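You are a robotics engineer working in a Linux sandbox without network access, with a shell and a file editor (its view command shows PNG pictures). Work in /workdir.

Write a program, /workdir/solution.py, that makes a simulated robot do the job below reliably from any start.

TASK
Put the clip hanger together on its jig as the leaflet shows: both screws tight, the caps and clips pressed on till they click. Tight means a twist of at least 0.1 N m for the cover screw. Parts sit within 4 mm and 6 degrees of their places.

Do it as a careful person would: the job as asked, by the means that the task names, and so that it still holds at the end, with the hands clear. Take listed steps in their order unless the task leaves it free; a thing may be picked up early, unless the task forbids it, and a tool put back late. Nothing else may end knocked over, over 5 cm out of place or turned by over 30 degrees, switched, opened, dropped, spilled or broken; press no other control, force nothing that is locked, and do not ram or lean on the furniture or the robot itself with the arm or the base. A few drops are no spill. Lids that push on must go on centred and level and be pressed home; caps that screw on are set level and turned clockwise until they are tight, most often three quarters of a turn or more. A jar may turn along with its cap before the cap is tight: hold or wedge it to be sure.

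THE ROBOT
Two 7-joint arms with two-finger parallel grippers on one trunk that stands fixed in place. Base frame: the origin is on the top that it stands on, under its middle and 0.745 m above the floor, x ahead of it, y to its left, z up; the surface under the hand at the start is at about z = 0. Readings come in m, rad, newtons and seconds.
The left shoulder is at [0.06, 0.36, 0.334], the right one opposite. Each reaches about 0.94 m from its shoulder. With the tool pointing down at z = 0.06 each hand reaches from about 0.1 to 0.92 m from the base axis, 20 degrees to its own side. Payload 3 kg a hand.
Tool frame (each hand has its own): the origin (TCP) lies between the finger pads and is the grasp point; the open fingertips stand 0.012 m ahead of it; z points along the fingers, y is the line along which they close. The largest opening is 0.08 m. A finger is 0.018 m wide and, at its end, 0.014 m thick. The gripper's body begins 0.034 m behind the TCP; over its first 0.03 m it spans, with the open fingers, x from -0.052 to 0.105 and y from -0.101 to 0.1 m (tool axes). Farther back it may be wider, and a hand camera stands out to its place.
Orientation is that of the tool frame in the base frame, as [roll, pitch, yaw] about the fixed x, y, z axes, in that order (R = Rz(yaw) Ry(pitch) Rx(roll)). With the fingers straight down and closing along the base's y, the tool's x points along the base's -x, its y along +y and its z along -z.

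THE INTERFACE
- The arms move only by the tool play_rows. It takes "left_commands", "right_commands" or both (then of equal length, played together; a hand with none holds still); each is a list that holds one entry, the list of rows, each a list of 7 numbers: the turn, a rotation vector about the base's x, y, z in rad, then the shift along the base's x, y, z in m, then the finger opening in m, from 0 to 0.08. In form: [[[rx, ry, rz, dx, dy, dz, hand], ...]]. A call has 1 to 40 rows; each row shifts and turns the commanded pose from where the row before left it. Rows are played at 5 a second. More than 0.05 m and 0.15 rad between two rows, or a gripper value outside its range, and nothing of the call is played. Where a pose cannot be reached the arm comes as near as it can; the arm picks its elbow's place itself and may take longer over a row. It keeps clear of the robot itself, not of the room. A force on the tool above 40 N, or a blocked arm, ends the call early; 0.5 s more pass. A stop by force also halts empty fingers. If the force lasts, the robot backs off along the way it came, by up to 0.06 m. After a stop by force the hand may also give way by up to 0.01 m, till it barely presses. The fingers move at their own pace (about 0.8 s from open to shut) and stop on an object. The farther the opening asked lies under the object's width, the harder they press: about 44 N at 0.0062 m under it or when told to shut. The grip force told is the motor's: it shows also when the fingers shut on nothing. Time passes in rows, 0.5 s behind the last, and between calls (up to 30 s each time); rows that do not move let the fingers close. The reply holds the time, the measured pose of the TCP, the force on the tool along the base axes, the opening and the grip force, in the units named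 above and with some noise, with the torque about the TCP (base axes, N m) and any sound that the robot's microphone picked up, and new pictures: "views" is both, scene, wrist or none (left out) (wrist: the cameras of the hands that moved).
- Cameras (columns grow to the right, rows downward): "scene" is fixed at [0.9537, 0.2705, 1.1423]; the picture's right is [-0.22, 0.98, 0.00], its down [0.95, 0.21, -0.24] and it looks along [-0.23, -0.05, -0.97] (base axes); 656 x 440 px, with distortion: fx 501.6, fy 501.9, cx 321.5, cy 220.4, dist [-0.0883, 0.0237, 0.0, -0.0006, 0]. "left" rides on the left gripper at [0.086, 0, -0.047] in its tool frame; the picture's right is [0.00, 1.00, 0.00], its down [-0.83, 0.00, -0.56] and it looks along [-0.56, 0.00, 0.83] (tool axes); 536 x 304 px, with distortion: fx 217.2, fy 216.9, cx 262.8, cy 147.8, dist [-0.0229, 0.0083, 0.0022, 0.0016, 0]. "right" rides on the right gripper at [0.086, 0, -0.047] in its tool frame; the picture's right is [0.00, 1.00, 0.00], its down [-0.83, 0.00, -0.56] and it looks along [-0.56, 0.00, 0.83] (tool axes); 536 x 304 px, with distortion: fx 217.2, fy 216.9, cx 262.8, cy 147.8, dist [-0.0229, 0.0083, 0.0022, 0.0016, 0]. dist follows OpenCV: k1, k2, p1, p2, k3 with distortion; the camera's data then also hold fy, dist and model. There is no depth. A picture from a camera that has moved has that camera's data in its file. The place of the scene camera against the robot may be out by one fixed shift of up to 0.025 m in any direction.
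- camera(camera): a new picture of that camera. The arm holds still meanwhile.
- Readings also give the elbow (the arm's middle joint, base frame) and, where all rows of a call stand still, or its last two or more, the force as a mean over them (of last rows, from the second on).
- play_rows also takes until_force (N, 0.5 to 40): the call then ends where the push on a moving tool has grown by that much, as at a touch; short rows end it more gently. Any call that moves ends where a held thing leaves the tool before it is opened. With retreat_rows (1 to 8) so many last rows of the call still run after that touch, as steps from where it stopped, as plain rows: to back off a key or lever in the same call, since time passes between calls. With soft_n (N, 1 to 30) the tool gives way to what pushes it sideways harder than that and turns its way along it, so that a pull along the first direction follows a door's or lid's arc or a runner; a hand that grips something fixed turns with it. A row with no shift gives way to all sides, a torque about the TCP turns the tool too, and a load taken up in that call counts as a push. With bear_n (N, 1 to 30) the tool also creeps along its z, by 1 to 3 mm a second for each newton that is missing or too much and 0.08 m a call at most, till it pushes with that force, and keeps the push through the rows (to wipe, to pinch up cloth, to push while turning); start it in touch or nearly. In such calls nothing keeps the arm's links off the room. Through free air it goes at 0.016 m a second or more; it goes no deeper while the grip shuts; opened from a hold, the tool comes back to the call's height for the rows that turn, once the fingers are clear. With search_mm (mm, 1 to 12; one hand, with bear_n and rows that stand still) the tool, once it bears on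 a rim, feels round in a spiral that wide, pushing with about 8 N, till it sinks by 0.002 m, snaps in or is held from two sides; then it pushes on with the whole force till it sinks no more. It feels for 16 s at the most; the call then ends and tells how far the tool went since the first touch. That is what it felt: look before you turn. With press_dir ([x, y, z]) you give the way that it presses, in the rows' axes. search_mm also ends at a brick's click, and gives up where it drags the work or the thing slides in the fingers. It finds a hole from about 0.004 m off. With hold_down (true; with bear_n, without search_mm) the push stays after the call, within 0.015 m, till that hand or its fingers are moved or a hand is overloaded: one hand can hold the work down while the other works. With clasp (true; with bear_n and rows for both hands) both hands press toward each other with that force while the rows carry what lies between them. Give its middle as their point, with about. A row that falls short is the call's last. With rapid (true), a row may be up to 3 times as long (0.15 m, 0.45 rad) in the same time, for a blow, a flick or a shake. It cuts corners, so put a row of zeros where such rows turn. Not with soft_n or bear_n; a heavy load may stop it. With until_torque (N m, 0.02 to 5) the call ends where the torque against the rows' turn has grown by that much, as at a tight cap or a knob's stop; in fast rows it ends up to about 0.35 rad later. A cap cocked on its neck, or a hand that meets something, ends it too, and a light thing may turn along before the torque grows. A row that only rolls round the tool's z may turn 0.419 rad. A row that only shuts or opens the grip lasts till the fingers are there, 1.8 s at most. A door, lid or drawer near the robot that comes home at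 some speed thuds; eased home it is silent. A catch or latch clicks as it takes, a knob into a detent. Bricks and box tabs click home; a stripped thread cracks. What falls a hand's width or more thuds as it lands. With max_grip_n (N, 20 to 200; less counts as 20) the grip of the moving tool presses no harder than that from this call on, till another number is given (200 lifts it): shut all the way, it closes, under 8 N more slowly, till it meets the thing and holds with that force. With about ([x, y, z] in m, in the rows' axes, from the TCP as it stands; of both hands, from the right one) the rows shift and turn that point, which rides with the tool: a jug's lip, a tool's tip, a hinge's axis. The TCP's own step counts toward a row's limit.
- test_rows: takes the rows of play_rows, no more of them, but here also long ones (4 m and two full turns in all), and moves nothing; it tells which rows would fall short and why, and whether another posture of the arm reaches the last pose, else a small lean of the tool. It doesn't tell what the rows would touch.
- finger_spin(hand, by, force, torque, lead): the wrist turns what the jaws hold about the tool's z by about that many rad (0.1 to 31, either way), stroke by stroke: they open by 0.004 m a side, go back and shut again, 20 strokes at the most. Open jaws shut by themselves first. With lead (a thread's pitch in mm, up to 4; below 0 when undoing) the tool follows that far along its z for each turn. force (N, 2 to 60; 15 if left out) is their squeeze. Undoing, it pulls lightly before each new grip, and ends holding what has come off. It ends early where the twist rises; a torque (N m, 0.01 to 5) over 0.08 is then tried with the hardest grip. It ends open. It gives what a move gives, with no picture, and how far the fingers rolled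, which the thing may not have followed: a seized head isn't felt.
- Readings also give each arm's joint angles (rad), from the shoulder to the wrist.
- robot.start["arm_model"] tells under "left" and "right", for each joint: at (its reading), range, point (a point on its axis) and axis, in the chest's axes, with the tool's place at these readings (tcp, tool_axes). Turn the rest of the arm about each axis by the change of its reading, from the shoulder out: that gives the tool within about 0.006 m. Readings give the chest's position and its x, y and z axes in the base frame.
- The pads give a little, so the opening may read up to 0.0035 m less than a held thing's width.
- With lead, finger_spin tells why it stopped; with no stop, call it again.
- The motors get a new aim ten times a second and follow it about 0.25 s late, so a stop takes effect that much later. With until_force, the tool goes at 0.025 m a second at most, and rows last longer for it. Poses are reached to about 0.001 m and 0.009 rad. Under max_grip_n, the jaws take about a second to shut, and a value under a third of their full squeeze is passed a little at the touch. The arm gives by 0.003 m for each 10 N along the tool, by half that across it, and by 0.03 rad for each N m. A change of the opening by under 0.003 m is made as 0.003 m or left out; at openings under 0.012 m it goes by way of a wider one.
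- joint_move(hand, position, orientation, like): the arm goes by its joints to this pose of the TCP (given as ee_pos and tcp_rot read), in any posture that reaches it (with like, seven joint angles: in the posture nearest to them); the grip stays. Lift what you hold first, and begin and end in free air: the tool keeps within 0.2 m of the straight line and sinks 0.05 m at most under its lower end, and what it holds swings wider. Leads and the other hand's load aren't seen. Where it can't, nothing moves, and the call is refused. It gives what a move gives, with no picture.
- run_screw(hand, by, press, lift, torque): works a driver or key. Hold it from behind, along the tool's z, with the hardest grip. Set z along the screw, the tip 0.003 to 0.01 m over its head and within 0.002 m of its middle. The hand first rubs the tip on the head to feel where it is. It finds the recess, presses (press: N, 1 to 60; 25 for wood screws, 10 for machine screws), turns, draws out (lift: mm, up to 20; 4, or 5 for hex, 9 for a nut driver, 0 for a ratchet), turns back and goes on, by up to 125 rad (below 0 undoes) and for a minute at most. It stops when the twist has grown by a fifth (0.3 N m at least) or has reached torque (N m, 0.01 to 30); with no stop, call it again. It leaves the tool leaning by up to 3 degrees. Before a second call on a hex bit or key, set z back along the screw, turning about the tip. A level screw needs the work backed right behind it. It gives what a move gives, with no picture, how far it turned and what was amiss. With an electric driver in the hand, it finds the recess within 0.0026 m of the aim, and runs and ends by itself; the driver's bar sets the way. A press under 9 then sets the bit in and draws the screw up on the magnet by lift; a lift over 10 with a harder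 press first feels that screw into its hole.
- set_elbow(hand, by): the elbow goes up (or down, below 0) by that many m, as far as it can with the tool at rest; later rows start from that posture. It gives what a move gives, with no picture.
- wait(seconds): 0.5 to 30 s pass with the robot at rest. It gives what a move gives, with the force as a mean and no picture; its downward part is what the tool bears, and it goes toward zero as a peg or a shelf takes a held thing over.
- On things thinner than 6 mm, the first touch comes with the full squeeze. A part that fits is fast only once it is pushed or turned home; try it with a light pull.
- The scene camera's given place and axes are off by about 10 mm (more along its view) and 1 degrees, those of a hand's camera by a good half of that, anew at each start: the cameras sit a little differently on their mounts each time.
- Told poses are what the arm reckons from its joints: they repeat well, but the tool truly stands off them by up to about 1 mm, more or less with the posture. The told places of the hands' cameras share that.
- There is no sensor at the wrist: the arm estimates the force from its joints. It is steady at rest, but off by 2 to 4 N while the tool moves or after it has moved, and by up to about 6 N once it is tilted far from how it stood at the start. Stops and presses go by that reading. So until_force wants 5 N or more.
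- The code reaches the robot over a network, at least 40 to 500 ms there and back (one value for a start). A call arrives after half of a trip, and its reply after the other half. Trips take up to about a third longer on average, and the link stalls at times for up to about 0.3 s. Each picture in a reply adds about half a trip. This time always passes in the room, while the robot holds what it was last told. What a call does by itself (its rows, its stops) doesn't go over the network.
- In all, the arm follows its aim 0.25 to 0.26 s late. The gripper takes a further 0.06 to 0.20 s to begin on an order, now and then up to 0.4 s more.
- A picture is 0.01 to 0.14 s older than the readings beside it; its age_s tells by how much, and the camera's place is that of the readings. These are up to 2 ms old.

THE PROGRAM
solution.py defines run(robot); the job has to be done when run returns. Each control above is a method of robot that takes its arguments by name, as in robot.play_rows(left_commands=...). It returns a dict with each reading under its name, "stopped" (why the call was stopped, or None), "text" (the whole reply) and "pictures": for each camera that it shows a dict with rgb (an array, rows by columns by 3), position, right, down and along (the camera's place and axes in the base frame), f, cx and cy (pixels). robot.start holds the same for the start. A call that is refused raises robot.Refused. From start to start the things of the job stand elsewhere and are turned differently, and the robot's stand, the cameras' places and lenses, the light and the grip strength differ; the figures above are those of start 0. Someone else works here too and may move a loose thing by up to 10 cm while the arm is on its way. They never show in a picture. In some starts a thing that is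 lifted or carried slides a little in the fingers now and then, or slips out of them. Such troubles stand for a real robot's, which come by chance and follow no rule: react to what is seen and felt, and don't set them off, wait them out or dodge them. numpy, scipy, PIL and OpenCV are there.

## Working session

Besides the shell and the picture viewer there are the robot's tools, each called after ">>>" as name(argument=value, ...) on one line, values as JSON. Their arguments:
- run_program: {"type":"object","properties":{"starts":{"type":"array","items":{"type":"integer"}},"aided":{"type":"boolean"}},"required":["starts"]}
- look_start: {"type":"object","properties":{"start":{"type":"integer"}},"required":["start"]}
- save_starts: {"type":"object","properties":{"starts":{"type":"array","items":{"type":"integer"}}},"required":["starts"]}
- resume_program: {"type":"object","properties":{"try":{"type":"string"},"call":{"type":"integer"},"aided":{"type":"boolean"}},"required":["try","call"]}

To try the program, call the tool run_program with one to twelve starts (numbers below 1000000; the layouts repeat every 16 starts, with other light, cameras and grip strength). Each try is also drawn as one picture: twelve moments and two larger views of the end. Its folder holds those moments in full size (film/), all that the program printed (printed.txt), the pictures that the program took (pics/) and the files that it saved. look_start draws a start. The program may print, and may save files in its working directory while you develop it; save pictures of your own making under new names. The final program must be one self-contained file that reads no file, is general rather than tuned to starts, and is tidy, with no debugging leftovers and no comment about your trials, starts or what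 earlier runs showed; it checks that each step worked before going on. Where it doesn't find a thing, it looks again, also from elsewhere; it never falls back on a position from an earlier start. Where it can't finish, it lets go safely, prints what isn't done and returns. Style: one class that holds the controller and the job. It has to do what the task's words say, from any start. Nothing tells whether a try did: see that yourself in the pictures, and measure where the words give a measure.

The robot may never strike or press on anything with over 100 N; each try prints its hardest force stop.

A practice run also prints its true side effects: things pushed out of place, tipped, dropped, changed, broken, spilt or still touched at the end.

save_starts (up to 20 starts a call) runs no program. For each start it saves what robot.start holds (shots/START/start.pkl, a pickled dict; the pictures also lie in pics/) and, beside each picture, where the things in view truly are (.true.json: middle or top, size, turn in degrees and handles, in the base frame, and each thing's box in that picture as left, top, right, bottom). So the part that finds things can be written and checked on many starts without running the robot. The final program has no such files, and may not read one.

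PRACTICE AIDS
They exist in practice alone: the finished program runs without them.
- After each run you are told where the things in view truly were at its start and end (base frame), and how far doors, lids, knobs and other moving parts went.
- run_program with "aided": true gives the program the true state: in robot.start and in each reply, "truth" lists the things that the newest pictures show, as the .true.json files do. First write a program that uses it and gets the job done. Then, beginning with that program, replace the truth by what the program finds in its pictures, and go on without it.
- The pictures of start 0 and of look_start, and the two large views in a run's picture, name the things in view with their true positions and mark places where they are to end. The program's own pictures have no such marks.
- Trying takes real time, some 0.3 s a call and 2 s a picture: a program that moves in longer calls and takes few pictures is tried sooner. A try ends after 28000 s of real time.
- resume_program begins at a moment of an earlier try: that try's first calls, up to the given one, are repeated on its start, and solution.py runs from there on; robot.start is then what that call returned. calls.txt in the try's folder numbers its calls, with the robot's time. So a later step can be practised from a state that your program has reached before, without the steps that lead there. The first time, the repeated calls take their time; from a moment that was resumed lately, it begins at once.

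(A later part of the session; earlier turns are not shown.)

```bash
cd /workdir && cat src/e_robot.py src/f_plan.py harness.py build.py x_survey.py dv.py lst.py
```

```text
class Assembler:
    """The controller and the job.

    A hand's pose is that of its upright frame: the origin is the grasp point, z points back along the fingers,
    y is the closing line and the camera is on the side of -x.
    """

    def __init__(self, robot):
        self.robot = robot
        self.reply = robot.start
        self.arms = robot.start["arm_model"]
        self.chest = 1000 * np.array(robot.start["chest position"])
        self.aim = {hand: self.hand(hand) for hand in HANDS}
        self.opening = dict.fromkeys(HANDS, WIDE)
        self.mount = {camera: np.eye(4) for camera in HANDS + ("scene",)}
        self.cast = {camera: cast_of(picture["rgb"].astype(np.float32))
                     for camera, picture in robot.start["pictures"].items()}
        self.held = dict.fromkeys(HANDS)
        self.things = [self.thing("base", shift(*self.shoulder(hand)[:2])) for hand in HANDS]
        self.ceiling = 275.0
        self.views = []
        self.jig = None

    # ------------------------------------------------------------ readings

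    def call(self, control, **arguments):
        self.reply = getattr(self.robot, control)(**arguments)
        return self.reply

    def hand(self, hand):
        pose = shift(*1000 * np.array(self.reply[hand + "_ee_pos"]))
        pose[:3, :3] = Rotation.from_euler("xyz", self.reply[hand + "_tcp_rot"]).as_matrix()
        return pose @ DOWN

    def width(self, hand):
        return 1000 * self.reply[hand + "_gripper_width"]

    def view(self, camera, picture):
        told = shift(*1000 * np.array(picture["position"]))
        told[:3, :3] = Rotation.from_matrix(np.c_[picture["right"], picture["down"], picture["along"]]).as_matrix()
        view = SimpleNamespace(
            camera=camera, rgb=picture["rgb"].astype(np.float32), told=told, pose=told @ self.mount[camera],
            matrix=np.array([[picture["f"], 0, picture["cx"]], [0, picture.get("fy", picture["f"]), picture["cy"]],
                             [0, 0, 1]]),
            lens=np.array(picture.get("dist", np.zeros(5)), float), cast=self.cast[camera], maps=None,
            clear=np.pad(np.ones(np.array(picture["rgb"].shape[:2]) - 4, np.float32), 2))
        if camera in HANDS:
            view.hand, view.width = self.hand(camera), self.width(camera)
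            self.mask_fingers(view, 0.5 if self.mount[camera][:3, 3].any() else 7.0)
        return view

    @staticmethod
    def mask_fingers(view, margin):
        half = view.width / 2
        for side in (-1, 1):
            for levels in (((-TIP, 0, 14.5, 9), (9, 0, 15.5, 9.5)), ((9, 6, 15.5, 9.5), (34, 14, 30, 11))):
                corners = [(sx * (depth + margin), side * (half + y), z - margin)
                           for z, inner, outer, depth in levels for y in (inner - margin, outer + margin)
                           for sx in (-1, 1)]
                hull = cv2.convexHull(project(view, apply(view.hand, corners)).round().astype(np.int32))
                cv2.fillConvexPoly(view.clear, hull, 0)

    def snap(self, hand):
        """A picture from the hand's camera, with the arm at rest."""
        self.play(hand, [self.aim[hand]] * 2, views="wrist")
        return self.view(hand, self.reply["pictures"][hand])

    # ------------------------------------------------------------ the arms

    def shoulder(self, hand):
        return self.chest + 1000 * np.array(self.arms[hand]["point"][0])

    def bearing(self, hand, pose):
        """The direction from the shoulder to the pose."""
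        x, y, _ = pose[:3, 3] - self.shoulder(hand)
        return np.degrees(np.arctan2(y, x))

    def twist(self, hand, pose):
        """The hand's yaw, counted the way round that its wrist can go."""
        middle = self.bearing(hand, pose) + (-45 if hand == "left" else 45)
        return middle + wrap(yaw_of(pose) - middle)

    def links(self, hand, angles):
        """The hand's pose and the joints' points and axes at these joint angles."""
        arm = self.arms[hand]
        pose, points, axes = shift(*self.chest), [], []
        for point, axis, angle in zip(1000 * np.array(arm["point"]), unit(np.array(arm["axis"])), angles - arm["at"]):
            points.append(apply(pose, point))
            axes.append(pose[:3, :3] @ axis)
            joint = spin(*np.degrees(angle) * axis)
            joint[:3, 3] = point - joint[:3, :3] @ point
            pose = pose @ joint
        tool = shift(*1000 * np.array(arm["tcp"]))
        tool[:3, :3] = np.array(arm["tool_axes"]).T
        return pose @ tool @ DOWN, np.array(points), np.array(axes)

    def posture(self, hand, pose):
        """The joints' points with the elbow up and the hand at the pose, or None if that is hard on the arm."""
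        sign = self.arms[hand]["axis"][0][2]
        bearing = self.bearing(hand, pose)
        angles = np.array([np.radians(sign * bearing), 0.7, 0, 1.8, 0, 0.8,
                           np.radians(sign * (bearing - self.twist(hand, pose)))])
        free = [0, 1, 3, 4, 5, 6]
        for _ in range(16):
            now, points, axes = self.links(hand, angles)
            turn = cv2.Rodrigues(pose[:3, :3] @ now[:3, :3].T)[0].ravel()
            error = np.r_[(pose[:3, 3] - now[:3, 3]) / 300, turn]
            if norm(error) < 0.002:
                low, high = np.array(self.arms[hand]["range"]).T
                easy = angles[3] > 0.62 and abs(angles[4]) < 1.3
                return points if easy and np.all((angles > low + 0.15) & (angles < high - 0.15)) else None
            jacobian = np.c_[np.cross(axes, now[:3, 3] - points) / 300, axes].T[:, free]
            step = jacobian.T @ np.linalg.solve(jacobian @ jacobian.T + 1e-4 * np.eye(6), error)
            angles[free] += step * min(1, 0.5 / np.abs(step).max())
        return None

    def line(self, hand, start, end, stride=25.0):
        """Poses from start to end, a row apart, turning the way round that the wrist can go."""
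        ends = np.array([np.r_[pose[:3, 3], turn_of(pose @ spin(z=-yaw_of(pose)))[:2], self.twist(hand, pose)]
                         for pose in (start, end)])
        span = ends[1] - ends[0]
        count = int(max(norm(span[:3]) / stride, (norm(span[3:5]) + abs(span[5])) / 8)) + 1
        return [shift(x, y, z) @ spin(a, b) @ spin(z=yaw)
                for x, y, z, a, b, yaw in np.linspace(*ends, count + 1)[1:]]

    def play(self, hand, poses, opening=None, **options):
        """Runs the hand through the poses; returns why it was stopped, or None."""
        if opening is not None:
            self.opening[hand] = float(np.clip(opening, 0, WIDE))
        for first in range(0, len(poses), 40):
            track = [self.aim[hand]] + poses[first:first + 40]
            steps = [gap(a, b) for a, b in zip(track, track[1:])]
            rows = [[*map(float, np.radians(step[3:])), *map(float, step[:3] / 1000), self.opening[hand] / 1000]
                    for step in steps]
            reply = self.call("play_rows", **{hand + "_commands": [rows]}, **options)
            short = any(key.startswith(hand + " hand out of reach") for key in reply)
            self.aim[hand] = self.hand(hand) if reply["stopped"] or short else track[-1]
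            if reply["stopped"] or short:
                return reply["stopped"] or "out of reach"
        return None

    def move(self, hand, pose, stride=25.0, **options):
        return self.play(hand, self.line(hand, self.aim[hand], pose, stride), **options)

    def raise_elbow(self, hand):
        if abs(self.reply[hand + "_joint angles"][2]) > 0.3:
            self.call("set_elbow", hand=hand, by=0.3)

    # ------------------------------------------------------------ keeping clear

    @staticmethod
    def thing(kind, pose):
        return SimpleNamespace(kind=kind, pose=pose, model=MODELS[kind], fitted=False)

    def relief(self, without=None):
        """Maps of the height of everything known, one mm to a cell: as it is, and widened by 2, 7 and 12 mm."""
        carried = [held.thing for held in self.held.values() if held]
        prisms = [apply(thing.pose, prism) for thing in self.things for prism in thing.model.prisms
                  if not any(thing is other for other in carried + [without])]
        heights = np.zeros((2000, 1400), np.float32)
        for prism in sorted(prisms, key=lambda prism: prism[:, 2].max()):
            hull = cv2.convexHull(np.int32(16 * (prism[:, :2] - CORNER)))
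            cv2.fillConvexPoly(heights, hull, prism[:, 2].max(), shift=4)
        heights = np.maximum(heights, self.ceiling)
        return {margin: cv2.dilate(heights, np.ones((2 * margin + 1,) * 2)) for margin in (0, 2, 7, 12)}

    @staticmethod
    def height_at(heights, points):
        column, row = np.clip(np.round(points[..., :2] - CORNER).astype(int), 0, (1399, 1999)).T
        return heights[row, column].T

    def depth(self, heights, points, floor=0.0):
        """How far the deepest of the points lies in the relief; below zero, how far it is above it."""
        return (np.maximum(self.height_at(heights, points), floor) - points[:, 2]).max()

    @staticmethod
    def fingers(opening):
        return np.array([(x, side * (opening / 2 + y), z) for side in (-1, 1) for x in np.linspace(-9, 9, 5)
                         for y, z in ((0, -TIP), (5, -TIP), (10, -TIP), (14, -TIP), (16, 9), (22, 17), (28, 25))])

    def bulk(self, hand, pose):
        """Points on the gripper's body, the wrist and the forearm, or None if the pose is out of easy reach."""
        joints = self.posture(hand, pose)
        if joints is None:
            return None
        centres = [joints[4] + share * (joints[3] - joints[4]) for share in (0, 0.25, 0.5)]
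        centres.append(apply(pose, (0, 0, 207)))
        return np.vstack([apply(pose, BODY)] + [centre + radius * BALL
                                                for centre, radius in zip(centres, (75, 70, 60, 55))])

    def is_clear(self, hand, pose, relief, margin=4.0):
        bulk = self.bulk(hand, pose)
        return bulk is not None and self.depth(relief[7], bulk) < -margin

    def way(self, hand, stops, relief):
        """The poses of the lowest clear way through the stops, and its cost."""
        poses = stops[:1] + [pose for a, b in zip(stops, stops[1:]) for pose in self.line(hand, a, b)]
        held = self.held[hand]
        low = self.fingers(self.opening[hand])
        if held:
            low = np.vstack([low, apply(held.pose, held.thing.model.skin)])
        floor = 0 if len(poses) < 5 else 20 if held else 45
        heights, cost = [], len(poses)
        for pose in poses:
            bulk = self.bulk(hand, pose)
            if bulk is None:
                bulk, cost = apply(pose, BODY), cost + 50
            lift = max(self.depth(relief[12], apply(pose, low), floor) + 8, self.depth(relief[12], bulk) + 8, 0)
            heights.append(pose[2, 3] + lift)
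            cost += lift / (20 if held else 100)
        raised = [shift(z=min(height, 400) - pose[2, 3]) @ pose
                  for pose, height in zip(poses, ndimage.maximum_filter1d(heights, 3))]
        corners = stops[:1] + raised + stops[-1:]
        return cost, [pose for a, b in zip(corners, corners[1:]) for pose in self.line(hand, a, b, 40)]

    def travel(self, hand, goal, opening=None, **options):
        """Takes the hand to the goal, over or round everything known; returns why it was stopped, or None."""
        self.raise_elbow(hand)
        if opening is not None:
            self.opening[hand] = opening
        start, relief = self.aim[hand], self.relief()
        cost, poses = self.way(hand, [start, goal], relief)
        direct = self.line(hand, start, goal)
        if cost > 2 * len(direct) + 15:
            for radius in (120, 240):
                for x, y in arc(0, 0, radius, range(0, 360, 60)):
                    other = self.way(hand, [start, shift(x, y) @ direct[len(direct) // 2], goal], relief)
                    cost, poses = min((cost, poses), other, key=lambda way: way[0])
        return self.play(hand, poses, **options)

    def viewpoint(self, hand, point, distance, yaw, pitch=20.0):
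        """A clear pose from which the hand's camera looks at the point, as near to the wish as can be."""
        relief = self.relief()
        changes = sorted((abs(turn) / 45 + abs(tip) / 12 + farther / 30, turn, tip, farther)
                         for turn in range(-180, 180, 30) for tip in range(-50, 21, 10) for farther in range(0, 241, 30))
        for _, turn, tip, farther in changes:
            pose = shift(*point) @ spin(z=yaw + turn) @ spin(y=pitch + tip) @ shift(*-LENS - SIGHT * (distance + farther))
            if self.depth(relief[12], apply(pose, self.fingers(self.opening[hand])), 15) < -8:
                if self.is_clear(hand, pose, relief, 10):
                    return pose
        return None
import pickle as _pk
_n=[0]; _tag=['']; _truth={}
_view=Assembler.view
def _logged(self,camera,picture):
    v=_view(self,camera,picture); _n[0]+=1
    d=dict(vars(v)); d['rgb']=picture['rgb']; d['clear']=d['clear'].astype(np.uint8); d['truth']=self.reply.get('truth'); d['time']=self.reply.get('time_s')
    d['things']=[(t.kind,t.pose.copy(),t.fitted) for t in self.things]; d['held']={h:(x.thing.kind,x.pose.copy()) for h,x in self.held.items() if x}
    _pk.dump(d,open(f'view_{_n[0]:03d}_{_tag[0]}.pkl','wb')); v.number=_n[0]
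    return v
Assembler.view=_logged
def P(T): return 'None' if T is None else '(%.1f %.1f %.1f yaw %.1f tilt %.1f)'%(*T[:3,3],yaw_of(T),tilt_of(T))
_KIND={'pinned yoke':('yoke',(0,0,11.5)),'brass hook':('hook',(0,43.5,7)),'left hanger arm':('left arm',(-96.5,-28.5,16.5)),'right hanger arm':('right arm',(96.5,-28.5,16.5)),
 'yoke cover':('cover',(0,0,2.5)),'cranked trouser bar':('bar',(0,-12.5,7.5)),'cover screw':('screw',(0,0,7.5)),'domed cap':('cap',(0,0,8)),'trouser clip':('clip',(0,-10,7)),
 'fittings board':('board',(0,0,9)),'leaflet':('leaflet',(0,96,132.5)),'stubby screwdriver':('screwdriver',None)}
def true_things(truth):
    if isinstance(truth,dict): truth=truth['things']
    out=[]
    for t in truth or []:
        if t['name'] not in _KIND: continue
        k,c=_KIND[t['name']]; p=1000*np.array(t['centre'])
        T=frame(p[0],p[1],0) if c is None else frame(*p,t['yaw'])@shift(*-np.array(c))
        out.append((k,T,p,t))
    return out
import sys,glob
src=''.join(open(f).read() for f in sorted(glob.glob('/workdir/src/*.py')))
open('/workdir/sol.py','w').write(src)
if len(sys.argv)>1:
    src+='\n\n'+open('/workdir/harness.py').read()+'\n\n'+''.join(open(f).read()+'\n' for f in sys.argv[1:])
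open('/workdir/solution.py','w').write(src)
compile(src,'solution.py','exec')
JIGT=stencil([PLATE],3.0,9.0)
def coarse_jig(v,centre,reach):
    m=colours(v); return match(v,2*m['green']-1,12,JIGT,centre,reach,3.0,range(0,360,4))
BL=stencil([o for o,_,z in BLOCKS],1.5,5.0)
def fine_jig(v,T,both=True):
    m=colours(v); y=yaw_of(T); best=(-9,None)
    for flip in((0,180) if both else (0,)):
        c=apply(T,[0,-22 if flip else 0,0])
        r=match(v,2*m['wood']-1,16,BL,c,215,1.5,y+flip+np.arange(-4,5,2))
        if r[0]>best[0]: best=r
    return best
def run(robot):
    a=Assembler(robot); seen={}
    def note():
        for k,T,p,t in true_things(a.reply.get('truth')): seen[k,tuple(p.round())]=(k,T,p,t)
    _tag[0]='start'; res=[]; note()
    for c,p in robot.start['pictures'].items():
        v=a.view(c,p); s,T=coarse_jig(v,(550,100),600); res.append((s,T))
    jig=max(res,key=lambda r:r[0])[1]
    if abs(wrap(yaw_of(jig)-90))>90: jig=jig@shift(0,-22)@spin(z=180)
    def look(h,point,d,yaw,pitch,tag):
        T=a.viewpoint(h,point,d,yaw,pitch)
        if T is None: print('no viewpoint',tag); return None
        r=a.travel(h,T)
        if r: print(tag,r,P(T),a.reply[h+'_joint angles'])
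        _tag[0]=tag; v=a.snap(h); note(); return v
    park={'left':frame(430,620,320),'right':frame(430,-480,320)}
    a.travel('right',park['right'])
    J=yaw_of(jig)-90
    v=look('left',jig[:3,3],370,J,25,'find'); s,T=coarse_jig(v,jig[:2,3],350); s2,jig=fine_jig(v,T); J=yaw_of(jig)-90; print(round(s,2),round(s2,2),P(jig))
    look('left',apply(jig,(400,40,0)),370,J,25,'high')
    look('left',apply(jig,(130,200,0)),400,J+180,10,'leaf')
    a.ceiling=0.0; a.things+=[a.thing('jig',jig)]
    def sync():
        a.things=a.things[:3]+[a.thing(k,T) for k,T,p,t in seen.values()]
    for h in HANDS:
        vs=[];gs=[]; sync()
        if h=='right':
            a.travel('left',park['left'])
            look(h,apply(jig,(-380,20,0)),370,J,25,'high'); look(h,apply(jig,(-250,150,0)),380,J+180,15,'leaf'); sync()
        plan=[(0,0,230,0,30),(0,0,170,80,0),(0,0,170,-80,30),(0,0,170,-170,5),(0,0,120,-10,0)] if h=='left' else [(-70,0,230,0,10),(-70,0,170,-60,0),(-70,0,170,100,25),(-70,0,170,190,25),(-50,0,130,40,0)]
        for i,(x,y,d,yaw,pitch) in enumerate(plan):
            v=look(h,apply(jig,[x,y,12]),d,J+yaw,pitch,'cal'+h[0]); s,g=fine_jig(v,jig,False); vs.append(v); gs.append(g)
        a.mount[h],j,e=calibrate(vs,gs,20); print(h,np.round(gap(np.eye(4),a.mount[h]),2),P(j),round(e,2))
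        if h=='left': jig=j; a.things[2].pose=j
        for x,y in (((60,-100),(420,-60),(420,170),(60,170)) if h=='left' else ((-230,-80),(-450,-80),(-450,150),(-230,150))):
            look(h,apply(jig,[x,y,0]),250,J,20,'low')
        sync()
        todo=[(k,T,p) for k,T,p,t in seen.values() if k not in('leaflet','board','screwdriver') and (p[1]>0)==(h=='left')]
        while todo:
            todo.sort(key=lambda x:norm(x[2]-a.aim[h][:3,3])); k,T,p=todo.pop(0)
            d={'bar':230,'left arm':160,'right arm':160,'screw':100,'cap':110}.get(k,130); y=a.bearing(h,T)
            look(h,p,d,y,20,'near'+k.replace(' ',''))
            if k in('screw','clip','yoke','hook'): look(h,p,d,y+(-80 if h=='left' else 80),10,'side'+k)
    _pk.dump((jig,a.mount),open('cal.pkl','wb')); _pk.dump(list(seen.values()),open('seen.pkl','wb'))
    a.travel('right',park['right']); print('time',a.reply['time_s'])
import pickle,glob,sys,time,os
exec(open('/workdir/sol.py').read())
exec('def P'+open('/workdir/harness.py').read().split('def P',1)[1])
def rundir(r):
    r=str(r)
    if '_' in r: a,b=r.split('_'); return glob.glob(f'/workdir/runs/{int(a):03d}_start{b}')[0]
    return sorted(glob.glob(f'/workdir/runs/{int(r):03d}_*'))[0]
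def lv(f,mount=None):
    d=pickle.load(open(f,'rb')); v=SimpleNamespace(**d); v.raw=v.rgb; v.rgb=v.rgb.astype(np.float32); v.clear=v.clear.astype(np.float32); v.maps=None; v.name=f.split('view_')[-1][:-4]
    if mount: v.pose=v.told@mount[v.camera]
    return v
def views(r,pat='*',cal=True):
    d=rundir(r); m=pickle.load(open(d+'/cal.pkl','rb'))[1] if cal and os.path.exists(d+'/cal.pkl') else None
    return [lv(f,m) for f in sorted(glob.glob(f'{d}/view_{pat}.pkl'))]
def seen(r): return pickle.load(open(rundir(r)+'/seen.pkl','rb'))
def jigof(r): return pickle.load(open(rundir(r)+'/cal.pkl','rb'))[0]
SURVEYS=['8_16','8_18','9_19','9_23','9_25','9_27','9_29']
def label(im,t): 
    im=np.ascontiguousarray(np.clip(im,0,255).astype(np.uint8)); cv2.putText(im,str(t),(3,14),0,0.45,(255,0,255),1); return im
def draw(v,kind,T,sc=1,col=(255,0,255),im=None,edges=None):
    if im is None: im=cv2.resize(v.raw,None,fx=sc,fy=sc,interpolation=cv2.INTER_CUBIC)
    for p in project(v,apply(T,((MODELS[kind].edges if MODELS[kind].edges is not None else silhouette(v,MODELS[kind],T)) if edges is None else edges)[:,:3])): cv2.circle(im,tuple(np.int32(np.clip(((p+.5)*sc-.5)*8,-1e6,1e6))),4,col,-1,cv2.LINE_AA,3)
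    return im
def crop(v,im,point,w,h,sc=1):
    c=(project(v,np.array(point,float)[None])[0]+.5)*sc
    return cv2.warpAffine(im,np.float32([[1,0,round(w/2-c[0])],[0,1,round(h/2-c[1])]]),(w,h))
def sheet(f,ims,cols,sc=1):
    ims=[cv2.resize(np.clip(i,0,255).astype(np.uint8),None,fx=sc,fy=sc,interpolation=cv2.INTER_CUBIC if sc>=1 else cv2.INTER_AREA) for i in ims]
    h=max(i.shape[0] for i in ims);w=max(i.shape[1] for i in ims);W=np.zeros((-(-len(ims)//cols)*h,cols*w,3),np.uint8)
    for k,i in enumerate(ims): W[k//cols*h:k//cols*h+i.shape[0],k%cols*w:k%cols*w+i.shape[1]]=i
    cv2.imwrite(f,W[:,:,::-1])
if __name__=='__main__' and sys.argv[0].endswith('dv.py'):
    r=sys.argv[1]; cols=int(sys.argv[2]); sc=float(sys.argv[3])
    vs=[v for q in r.split(',') for p in sys.argv[4:] for v in views(q,p)]
    sheet('/workdir/v/a.png',[label(v.raw.copy(),v.name) for v in vs],cols,sc)
import json,sys,collections,pickle
R=collections.defaultdict(list)
for n in range(16):
    seen={}
    for c in ('scene','left','right'):
        for t in json.load(open(f'shots/{n}/pics/000_{c}.true.json'))['things']:
            seen[(t['name'],tuple(t['centre']))]=t
    for (nm,_),t in seen.items(): R[nm].append((n,t))
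for nm,L in R.items():
    print(nm,{tuple(t['size']) for _,t in L})
    print('  '+'; '.join(f"{n}:{t['centre'][0]*1000:.0f},{t['centre'][1]*1000:.0f},{t['centre'][2]*1000:.0f} y{t['yaw']:.0f}"+(f" t{t['tilt']}" if t['tilt'] else '') for n,t in L))
for n in range(16):
    s=pickle.load(open(f'shots/{n}/start.pkl','rb'))
    print(n,s['left_ee_pos'],s['right_ee_pos'],s['chest position'],s['arm_model']['left']['point'][0],s['pictures']['scene']['position'],s['pictures']['left']['f'],s['pictures']['left']['rgb'].shape)
```

```bash
cd /workdir && python3 lst.py | cut -c1-1500; cat t3.py | head -80; cat t4.py | head -60; cat t5.py | head -60
```

```text
pinned yoke {(0.11, 0.034, 0.023)}
  0:850,-160,12 y89; 1:848,-220,12 y90; 2:740,-165,20 y180; 3:712,-198,20 y167; 4:788,-81,12 y18; 5:703,-140,20 y-178; 6:670,-174,20 y177; 7:707,-360,12 y-149; 8:797,-156,20 y-101; 9:461,-384,20 y164; 10:658,-159,20 y176; 11:760,-114,19 y10 t17; 12:740,-165,20 y180; 13:834,-100,12 y-81; 14:488,-75,12 y-53; 15:532,-346,12 y161
brass hook {(0.054, 0.121, 0.014)}
  0:473,-292,5 y87 t3; 1:602,-273,11 y-152 t9; 2:784,-252,17 y97 t4; 3:576,-331,9 y143 t7; 4:603,-342,5 y-151 t3; 5:744,-346,5 y142 t3; 6:415,-261,10 y121 t9; 7:438,-97,5 y-159 t3; 8:482,-6,5 y-177 t3; 9:294,-452,10 y-35 t3; 10:524,-315,5 y103 t3; 11:734,-345,5 y129 t3; 12:603,-331,5 y-121 t3; 13:679,-353,5 y138 t3; 14:543,-318,11 y77 t6; 15:775,-348,5 y-114 t3
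left hanger arm {(0.175, 0.093, 0.033)}
  0:822,209,17 y59; 1:672,-77,17 y157; 2:736,-52,17 y-18; 3:676,-74,17 y157; 4:824,91,17 y-94; 5:797,39,17 y70; 6:730,-77,17 y177; 7:676,-73,17 y158; 8:802,41,17 y62; 9:437,-232,17 y153; 10:808,26,17 y69; 11:848,26,17 y-117; 12:682,-75,17 y161; 13:628,-83,17 y139; 14:681,-75,17 y158; 15:809,-21,17 y53
right hanger arm {(0.175, 0.093, 0.033)}
  0:734,422,17 y21; 1:710,419,17 y24; 2:711,421,17 y-7; 3:830,252,17 y-73; 4:723,436,17 y14; 5:735,406,17 y14; 6:697,425,17 y18; 7:720,417,17 y27; 8:701,416,17 y27; 9:475,269,17 y11; 10:683,427,17 y178; 11:744,401,17 y15; 12:618,432,17 y179; 13:818,314,17 y92; 14:749,389,17 y7; 15:804,324,17 y-41
yoke cover {(0.11, 0.034, 0.005)}
  0:585,-165,21 y180; 1:576,-158,21 y-177; 2:585,-165,21 y180; 3:561,-164,21 y167; 4:585,-165,21 y-180; 5:548,-145,21 y-178; 6:516,-165,21 y177; 7:574,-145,21 y177; 8:585,-165,21 y-180; 9:312,-340,21 y164; 10:503,-149,21 y176; 11:612,-150,21 y-179; 12:585,-165,21 y-180; 13:585,-165,21 y-180; 14:517,-210,21 y-174; 15:585,-165,21 y180
cranked trouser bar {(0.354, 0.045, 0.015)}
  0:671,536,8 y180; 1:655,533,8 y179; 2:602,532,8 y177; 3:800,561,8 y95; 4:650,520,8 y180; 5:650,520,8 y180; 6:559,531,8 y-179; 7:655,530,8 y-179; 8:650,520,8 y180; 9:413,386,8 y179; 10:645,518,8 y-179; 11:650,544,8 y179; 12:635,535,8 y179; 13:531,521,8 y176; 14:624,517,8 y178; 15:650,519,8 y180
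cover screw {(0.011, 0.011, 0.015)}
  0:725,-75,4 y-48 t74; 0:707,-266,12 y18 t74; 1:803,-189,12 y-21 t74; 1:774,-292,4 y-16 t74; 3:827,-8,4 y-30 t74; 3:771,-353,4 y156 t74; 4:582,-60,4 y-54 t74; 4:684,-159,12 y-58 t74; 5:835,-176,4 y-62 t74; 5:744,-258,4 y-106 t74; 6:672,-365,4 y-49 t74; 6:747,-219,8 y15 t29; 7:839,-152,4 y103 t74; 7:843,3,4 y-34 t74; 8:734,-303,4 y90 t74; 8:555,-77,4 y15 t74; 9:567,-337,4 y-158 t74; 10:797,-215,4 y6 t74; 10:523,-213,12 y-106 t74; 11:466,-245,4 y80 t74; 11:449,-86,4 y36 t74; 12:817,-92,4 y2 t74; 12:641,-203,12 y-4 t74; 13:858,-227,4 y48 t74; 13:823,146,4 y113 t74; 14:843,-164,4 y-53 t74; 14:803,89,4 y-24 t74; 15:522,-90,4 y-59 t74; 15:535,-50,4 y121 t74
domed cap {(0.016, 0.016, 0.016)}
  0:462,-112,8 y-164; 0:505,186,8 y-133; 1:493,114,8 y-21; 1:707,608,8 y-143; 2:516,-6,8 y-47; 2:702,601,8 y-30; 3:828,-87,8 y-28; 3:524,508,8 y-52; 4:687,-65,8 y-89; 4:596,418,8 y148; 5:414,-38,8 y-111; 5:467,296,8 y-38; 6:519,94,8 y-150; 6:555,403,8 y79; 7:526,14,8 y72; 7:826,202,8 y-17; 8:627,-328,8 y13; 8:437,387,8 y-28; 9:540,103,8 y58; 9:279,542,8 y73; 10:496,203,8 y111; 10:562,415,8 y52; 11:465,-46,8 y2; 11:468,265,8 y-175; 12:471,225,8 y-8; 12:489,367,8 y-178; 13:467,70,8 y-127; 13:450,162,8 y-21; 14:485,134,8 y-78; 14:746,576,8 y-50; 15:495,-17,8 y-160; 15:831,444,8 y-32
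trouser clip {(0.024, 0.064, 0.014)}
  0:632,637,7 y163; 0:475,336,7 y-39; 1:783,666,7 y-168; 1:484,391,7 y-167; 2:761,612,7 y175; 2:697,680,7 y177; 3:565,453,7 y-178; 3:590,600,7 y4; 4:359,377,7 y-28; 4:719,703,7 y59; 5:748,630,7 y-72; 5:590,629,7 y-63; 6:698,673,7 y-139; 6:706,592,7 y80; 7:731,628,7 y31; 7:567,424,7 y-46; 8:683,600,7 y132; 8:559,690,7 y47; 9:470,557,7 y165; 9:167,211,7 y-133; 10:777,592,7 y-82; 10:495,299,7 y-174; 11:816,269,7 y14; 11:794,600,7 y83; 12:807,670,7 y56; 12:820,304,7 y126; 13:763,575,7 y49; 13:672,672,7 y24; 14:508,407,7 y-151; 14:625,649,7 y55; 15:764,623,7 y45; 15:511,335,7 y-178
fittings board {(0.14, 0.295, 0.018)}
  0:667,-205,9 y90; 1:661,-194,9 y93; 2:667,-205,9 y90; 3:633,-221,9 y77; 4:667,-205,9 y90; 5:632,-183,9 y92; 6:596,-210,9 y87; 7:654,-189,9 y87; 8:668,-205,9 y90; 9:380,-402,9 y74; 10:583,-194,9 y86; 11:695,-189,9 y91; 12:667,-205,9 y90; 13:667,-205,9 y90; 14:604,-240,9 y96; 15:667,-205,9 y90
stubby screwdriver {(0.095, 0.036, 0.033)}
  0:501,636,52 y-77 t82; 1:549,625,52 y-105 t82; 2:563,639,52 y-93 t82; 3:417,589,52 y-104 t82; 4:667,601,52 y-65 t82; 5:451,591,52 y-85 t82; 6:498,632,52 y-96 t82; 7:618,616,52 y-129 t82; 8:478,603,52 y-91 t82; 10:524,632,52 y-62 t82; 11:639,639,52 y-97 t82; 12:627,619,52 y-116 t82; 13:566,637,52 y-89 t82; 14:435,601,52 y-104 t82; 15:582,660,52 y-122 t82
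leaflet {(0.42, 0.193, 0.265)}
  0:307,210,133 y95; 1:291,108,133 y89; 2:326,165,133 y94; 3:368,149,133 y106; 4:308,56,133 y88; 5:310,223,133 y90; 6:389,185,133 y90; 7:307,201,133 y92; 8:298,218,133 y87; 10:304,168,133 y90; 11:302,179,133 y95; 12:319,205,133 y87; 13:305,227,133 y93; 14:311,253,133 y84; 15:313,72,133 y87
screwdriver stand {(0.06, 0.06, 0.038)}
  0:500,638,19 y106; 1:549,627,19 y78; 2:563,641,19 y91; 3:418,591,19 y79; 5:452,593,19 y98; 6:498,634,19 y88; 8:479,605,19 y92; 10:523,634,19 y121; 12:629,621,19 y68; 13:566,640,19 y95; 14:436,603,19 y80; 15:583,662,19 y62
0 [0.5815, 0.3801, 0.3514] [0.5745, -0.0423, 0.2796] [-0.0001, 0.0, 0.3339] [0.06, 0.36, 0.0] [0.9537 0.2705 1.1423] 217.2 (304, 536, 3)
1 [0.5651, 0.3774, 0.343] [0.5569, -0.0563, 0.3279] [-0.0001, 0.0001, 0.334] [0.06, 0.36, 0.0] [1.4343 0.8196 1.1244] 217.2 (304, 536, 3)
2 [0.2796, 0.718, 0.3015] [0.558, -0.0463, 0.3433] [-0.0001, 0.0002, 0.3338] [0.06, 0.36, 0.0] [0.9478 0.3029 1.1774] 217.2 (304, 536, 3)
3 [0.5037, 0.3088, 0.3245] [0.5523, -0.0913, 0.2767] [-0.0001, -0.0, 0.3341] [0.06, 0.36, 0.0] [1.0766 0.4021 1.1125] 217.2 (304, 536, 3)
4 [0.4259, 0.3631, 0.3403] [0.6087, -0.0412, 0.2624] [-0.0, 0.0002, 0.3341] [0.06, 0.36, 0.0] [0.9966 0.2445 1.135 ] 217.2 (304, 536, 3)
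5 [0.4701, 0.3353, 0.3433] [0.558, -0.0869, 0.3173] [0.0, 0.0, 0.334] [0.06, 0.36, 0.0] [1.1734 0.2631 1.4561] 217.2 (304, 536, 3)
6 [0.4283, 0.3605, 0.3428] [0.5565, -0.1273, 0.2623] [-0.0001, 0.0002, 0.334] [0.06, 0.36, 0.0] [0.98   0.0098 1.123 ] 217.2 (304, 536, 3)
7 [0.5125, 0.2789, 0.3242] [0.6636, -0.1195, 0.3411] [0.0001, -0.0001, 0.334] [0.06, 0.36, 0.0] [ 1.316  -0.4667  0.6932] 217.2 (304, 536, 3)
8 [0.4336, 0.3545, 0.3427] [0.5217, -0.0739, 0.3443] [-0.0001, -0.0001, 0.3341] [0.06, 0.36, 0.0] [ 0.8716 -0.1128  1.1222] 217.2 (304, 536, 3)
9 [0.6161, 0.2325, 0.2562] [0.6302, -0.2848, 0.2606] [-0.0001, -0.0, 0.3341] [0.06, 0.36, 0.0] [1.1073 0.7332 0.4884] 217.2 (304, 536, 3)
10 [0.5472, 0.4042, 0.2686] [0.5365, -0.0515, 0.2874] [0.0002, -0.0001, 0.3342] [0.06, 0.36, 0.0] [ 1.099  -0.7241  0.454 ] 217.2 (304, 536, 3)
11 [0.5943, 0.2977, 0.3247] [0.528, -0.1436, 0.2864] [-0.0, -0.0002, 0.334] [0.06, 0.36, 0.0] [ 1.1386 -0.4032  0.894 ] 217.2 (304, 536, 3)
12 [0.5436, 0.3753, 0.3091] [0.5738, -0.0844, 0.3249] [-0.0001, -0.0, 0.3339] [0.06, 0.36, 0.0] [0.9106 0.1344 1.1795] 217.2 (304, 536, 3)
13 [0.594, 0.3657, 0.281] [0.5797, -0.1708, 0.3374] [0.0, 0.0, 0.3339] [0.06, 0.36, 0.0] [ 1.2567 -0.6572  0.4725] 217.2 (304, 536, 3)
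14 [0.5222, 0.4223, 0.2476] [0.5586, -0.0451, 0.2782] [0.0001, 0.0001, 0.334] [0.06, 0.36, 0.0] [1.0662 0.1974 1.1026] 217.2 (304, 536, 3)
15 [0.5135, 0.4326, 0.3049] [0.5555, -0.0723, 0.2899] [0.0001, -0.0001, 0.3343] [0.06, 0.36, 0.0] [0.9237 0.3658 1.1082] 217.2 (304, 536, 3)
exec(open('dv.py').read())
ims=[]
for r in SURVEYS[:6]:
    S=seen(r)
    for v in views(r,'*clip'):
        k,T,p,t=min((x for x in S if x[0]=='clip'),key=lambda x:norm(project(v,x[2][None])[0]-[265,150]))
        Y,X=np.mgrid[-30:30:0.25,-55:35:0.25]; g=apply(T,np.dstack([Y,X,0*X+14])); im=sample(v.rgb,project(v,g),cv2.INTER_CUBIC); im=im*(110/np.median(im))
        d=apply(inv(T),v.pose[:3,3]); ims.append(label(im,'%s %s'%(r[2:],d.round())))
sheet('v/a.png',ims[:20],5,1)
exec(open('dv.py').read())
def specks(v,us,count=4):
    cell=1.0; g=plane(v.pose[:2,3],330,cell,6); px=project(v,g); 
    flat=sample(v.rgb[...,2].copy(),px); ok=np.uint8(sample(us,px)>.99)
    level_=np.median(flat[(ok>0)&(sample(colours(v)['grey'].astype(np.float32),px)>.5)&(flat>55)])
    flat=cv2.GaussianBlur(flat/level_,(0,0),1.0)
    gx,gy=(cv2.Scharr(flat,-1,*d)/32*ok for d in((1,0),(0,1)))
    a,b,c=(cv2.GaussianBlur(np.float32(x),(0,0),4.0) for x in(gx*gx,gx*gy,gy*gy))
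    e=np.sqrt(np.maximum((a+c)/2-np.sqrt(((a-c)/2)**2+b*b),0))*cv2.erode(ok,np.ones((7,7)))
    lit=cv2.blur(np.float32(sample(v.rgb.max(2),px)>0.55*level_)*ok,(41,41))/np.maximum(cv2.blur(np.float32(ok),(41,41)),.1)
    e*=ramp(lit,.45,.6); out=[]
    for i in range(count):
        k=np.unravel_index(e.argmax(),e.shape); out.append((e[k],g[k])); e[norm(g-g[k],axis=2)<25]=0
    return out
for r in SURVEYS:
    S=seen(r); J=jigof(r); known=[(k,T) for k,T,p,t in S if k not in('screw','board')]+[('base',shift(60,y)) for y in(-360,360)]+[('jig',J)]
    out=[]; t0=time.time()
    for v in views(r,'*low'):
        u=v.clear
        for kk,T in known: u=blanked(v,u,T,MODELS[kk],5)
        for s,q in specks(v,u):
            d,j=min((norm(q[:2]-p[:2]),j) for j,(kk,_,p,t) in enumerate(S) if kk=='screw')
            out.append((round(1000*float(s)),round(d),j if d<12 else q[:2].round().astype(int).tolist()))
    out.sort(key=lambda o:-o[0]); print(r,round(time.time()-t0),[o for o in out if o[1]<12],'\n    false',[(o[0],o[2]) for o in out if o[1]>=12][:6])
exec(open('solution.py').read())
import time
Assembler.view=_view
for n in range(16):
    class R: start=_pk.load(open(f'shots/{n}/start.pkl','rb'))
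    a=Assembler(R); t=time.time(); o=[]
    for c,p in R.start['pictures'].items():
        v=a.view(c,p); s,T=coarse_jig(v,(550,100),600); s2,T2=fine_jig(v,T); o.append('%s %.2f %.2f %d %d %d'%(c[0],s,s2,*T2[:2,3],yaw_of(T2)))
    print(n,' | '.join(o),round(time.time()-t,1))
t=time.time()
for x in range(780,900,10): print(x,a.posture('left',frame(x,360,12)) is not None,a.posture('left',frame(x+50,360,12)@spin(y=-20)) is not None,end='; ')
print(time.time()-t)
```

View /workdir/start0/pics/000_scene.png

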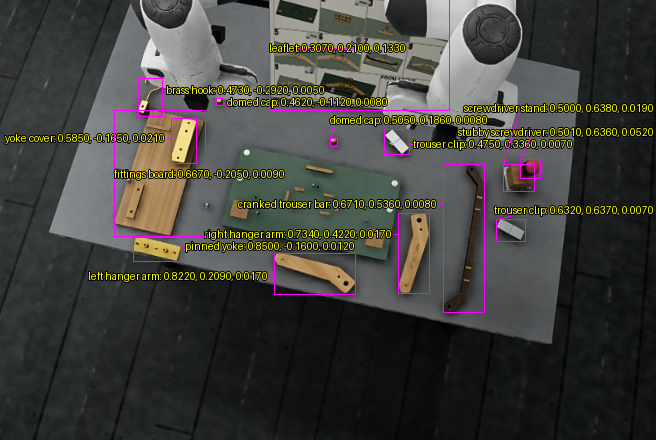

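```bash
cd /workdir && ls -la v | head -80; ls runs; cat runs/009_start25/calls.txt | head -20; cat runs/009_start25/printed.txt
```

```text
total 1960
drwxr-xr-x 2 agent agent    4096 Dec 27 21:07 .
drwxr-xr-x 8 agent agent    4096 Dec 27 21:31 ..
-rw-r--r-- 1 agent agent  910260 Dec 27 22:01 a.png
-rw-r--r-- 1 agent agent 1082700 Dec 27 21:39 b.png
002_start0
003_start0
004_start0
005_start0
006_start0
007_start9
008_start16
008_start18
009_start19
009_start22
009_start23
009_start25
009_start27
009_start29
1 5.6 s play_rows
2 8.9 s play_rows
3 9.9 s play_rows
4 14.4 s play_rows
5 15.4 s play_rows
6 21.9 s play_rows
7 22.9 s play_rows
8 29.2 s play_rows
9 30.2 s play_rows
10 34.1 s play_rows
11 35.1 s play_rows
12 40.5 s play_rows
13 41.5 s play_rows
14 45.8 s play_rows
15 46.8 s play_rows
16 47.8 s set_elbow
17 53.1 s play_rows
18 54.0 s play_rows
19 56.7 s play_rows
20 57.7 s play_rows
0.75 0.69 (420.0 16.5 0.0 yaw 90.0 tilt 0.0)
left [ 3.49 -2.66  6.58  0.09  0.07 -0.23] (416.2 20.4 0.0 yaw 91.0 tilt 0.0) 0.23
right [ 2.12 -0.13  9.46  0.32 -0.07  0.27] (414.0 20.1 0.0 yaw 90.3 tilt 0.0) 0.27
time 226.4
```

```bash
cd /workdir && ls runs/008_start16 | head -80; python3 dv.py 8_16 3 0.9 '*leaf' '*near*'
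```

```text
cal.pkl
calls.txt
film
film.png
pics
printed.txt
seen.pkl
solution.py
view_001_start.pkl
view_002_start.pkl
view_003_start.pkl
view_004_find.pkl
view_005_high.pkl
view_006_leaf.pkl
view_007_call.pkl
view_008_call.pkl
view_009_call.pkl
view_010_call.pkl
view_011_call.pkl
view_012_low.pkl
view_013_low.pkl
view_014_low.pkl
view_015_low.pkl
view_016_nearcap.pkl
view_017_nearclip.pkl
view_018_sideclip.pkl
view_019_nearrightarm.pkl
view_020_nearbar.pkl
view_021_nearclip.pkl
view_022_sideclip.pkl
view_023_nearleftarm.pkl
view_024_high.pkl
view_025_leaf.pkl
view_026_calr.pkl
view_027_calr.pkl
view_028_calr.pkl
view_029_calr.pkl
view_030_calr.pkl
view_031_low.pkl
view_032_low.pkl
view_033_low.pkl
view_034_low.pkl
view_035_nearcap.pkl
view_036_nearcover.pkl
view_037_nearscrew.pkl
view_038_sidescrew.pkl
view_039_nearyoke.pkl
view_040_sideyoke.pkl
view_041_nearscrew.pkl
view_042_sidescrew.pkl
view_043_nearhook.pkl
view_044_sidehook.pkl
```

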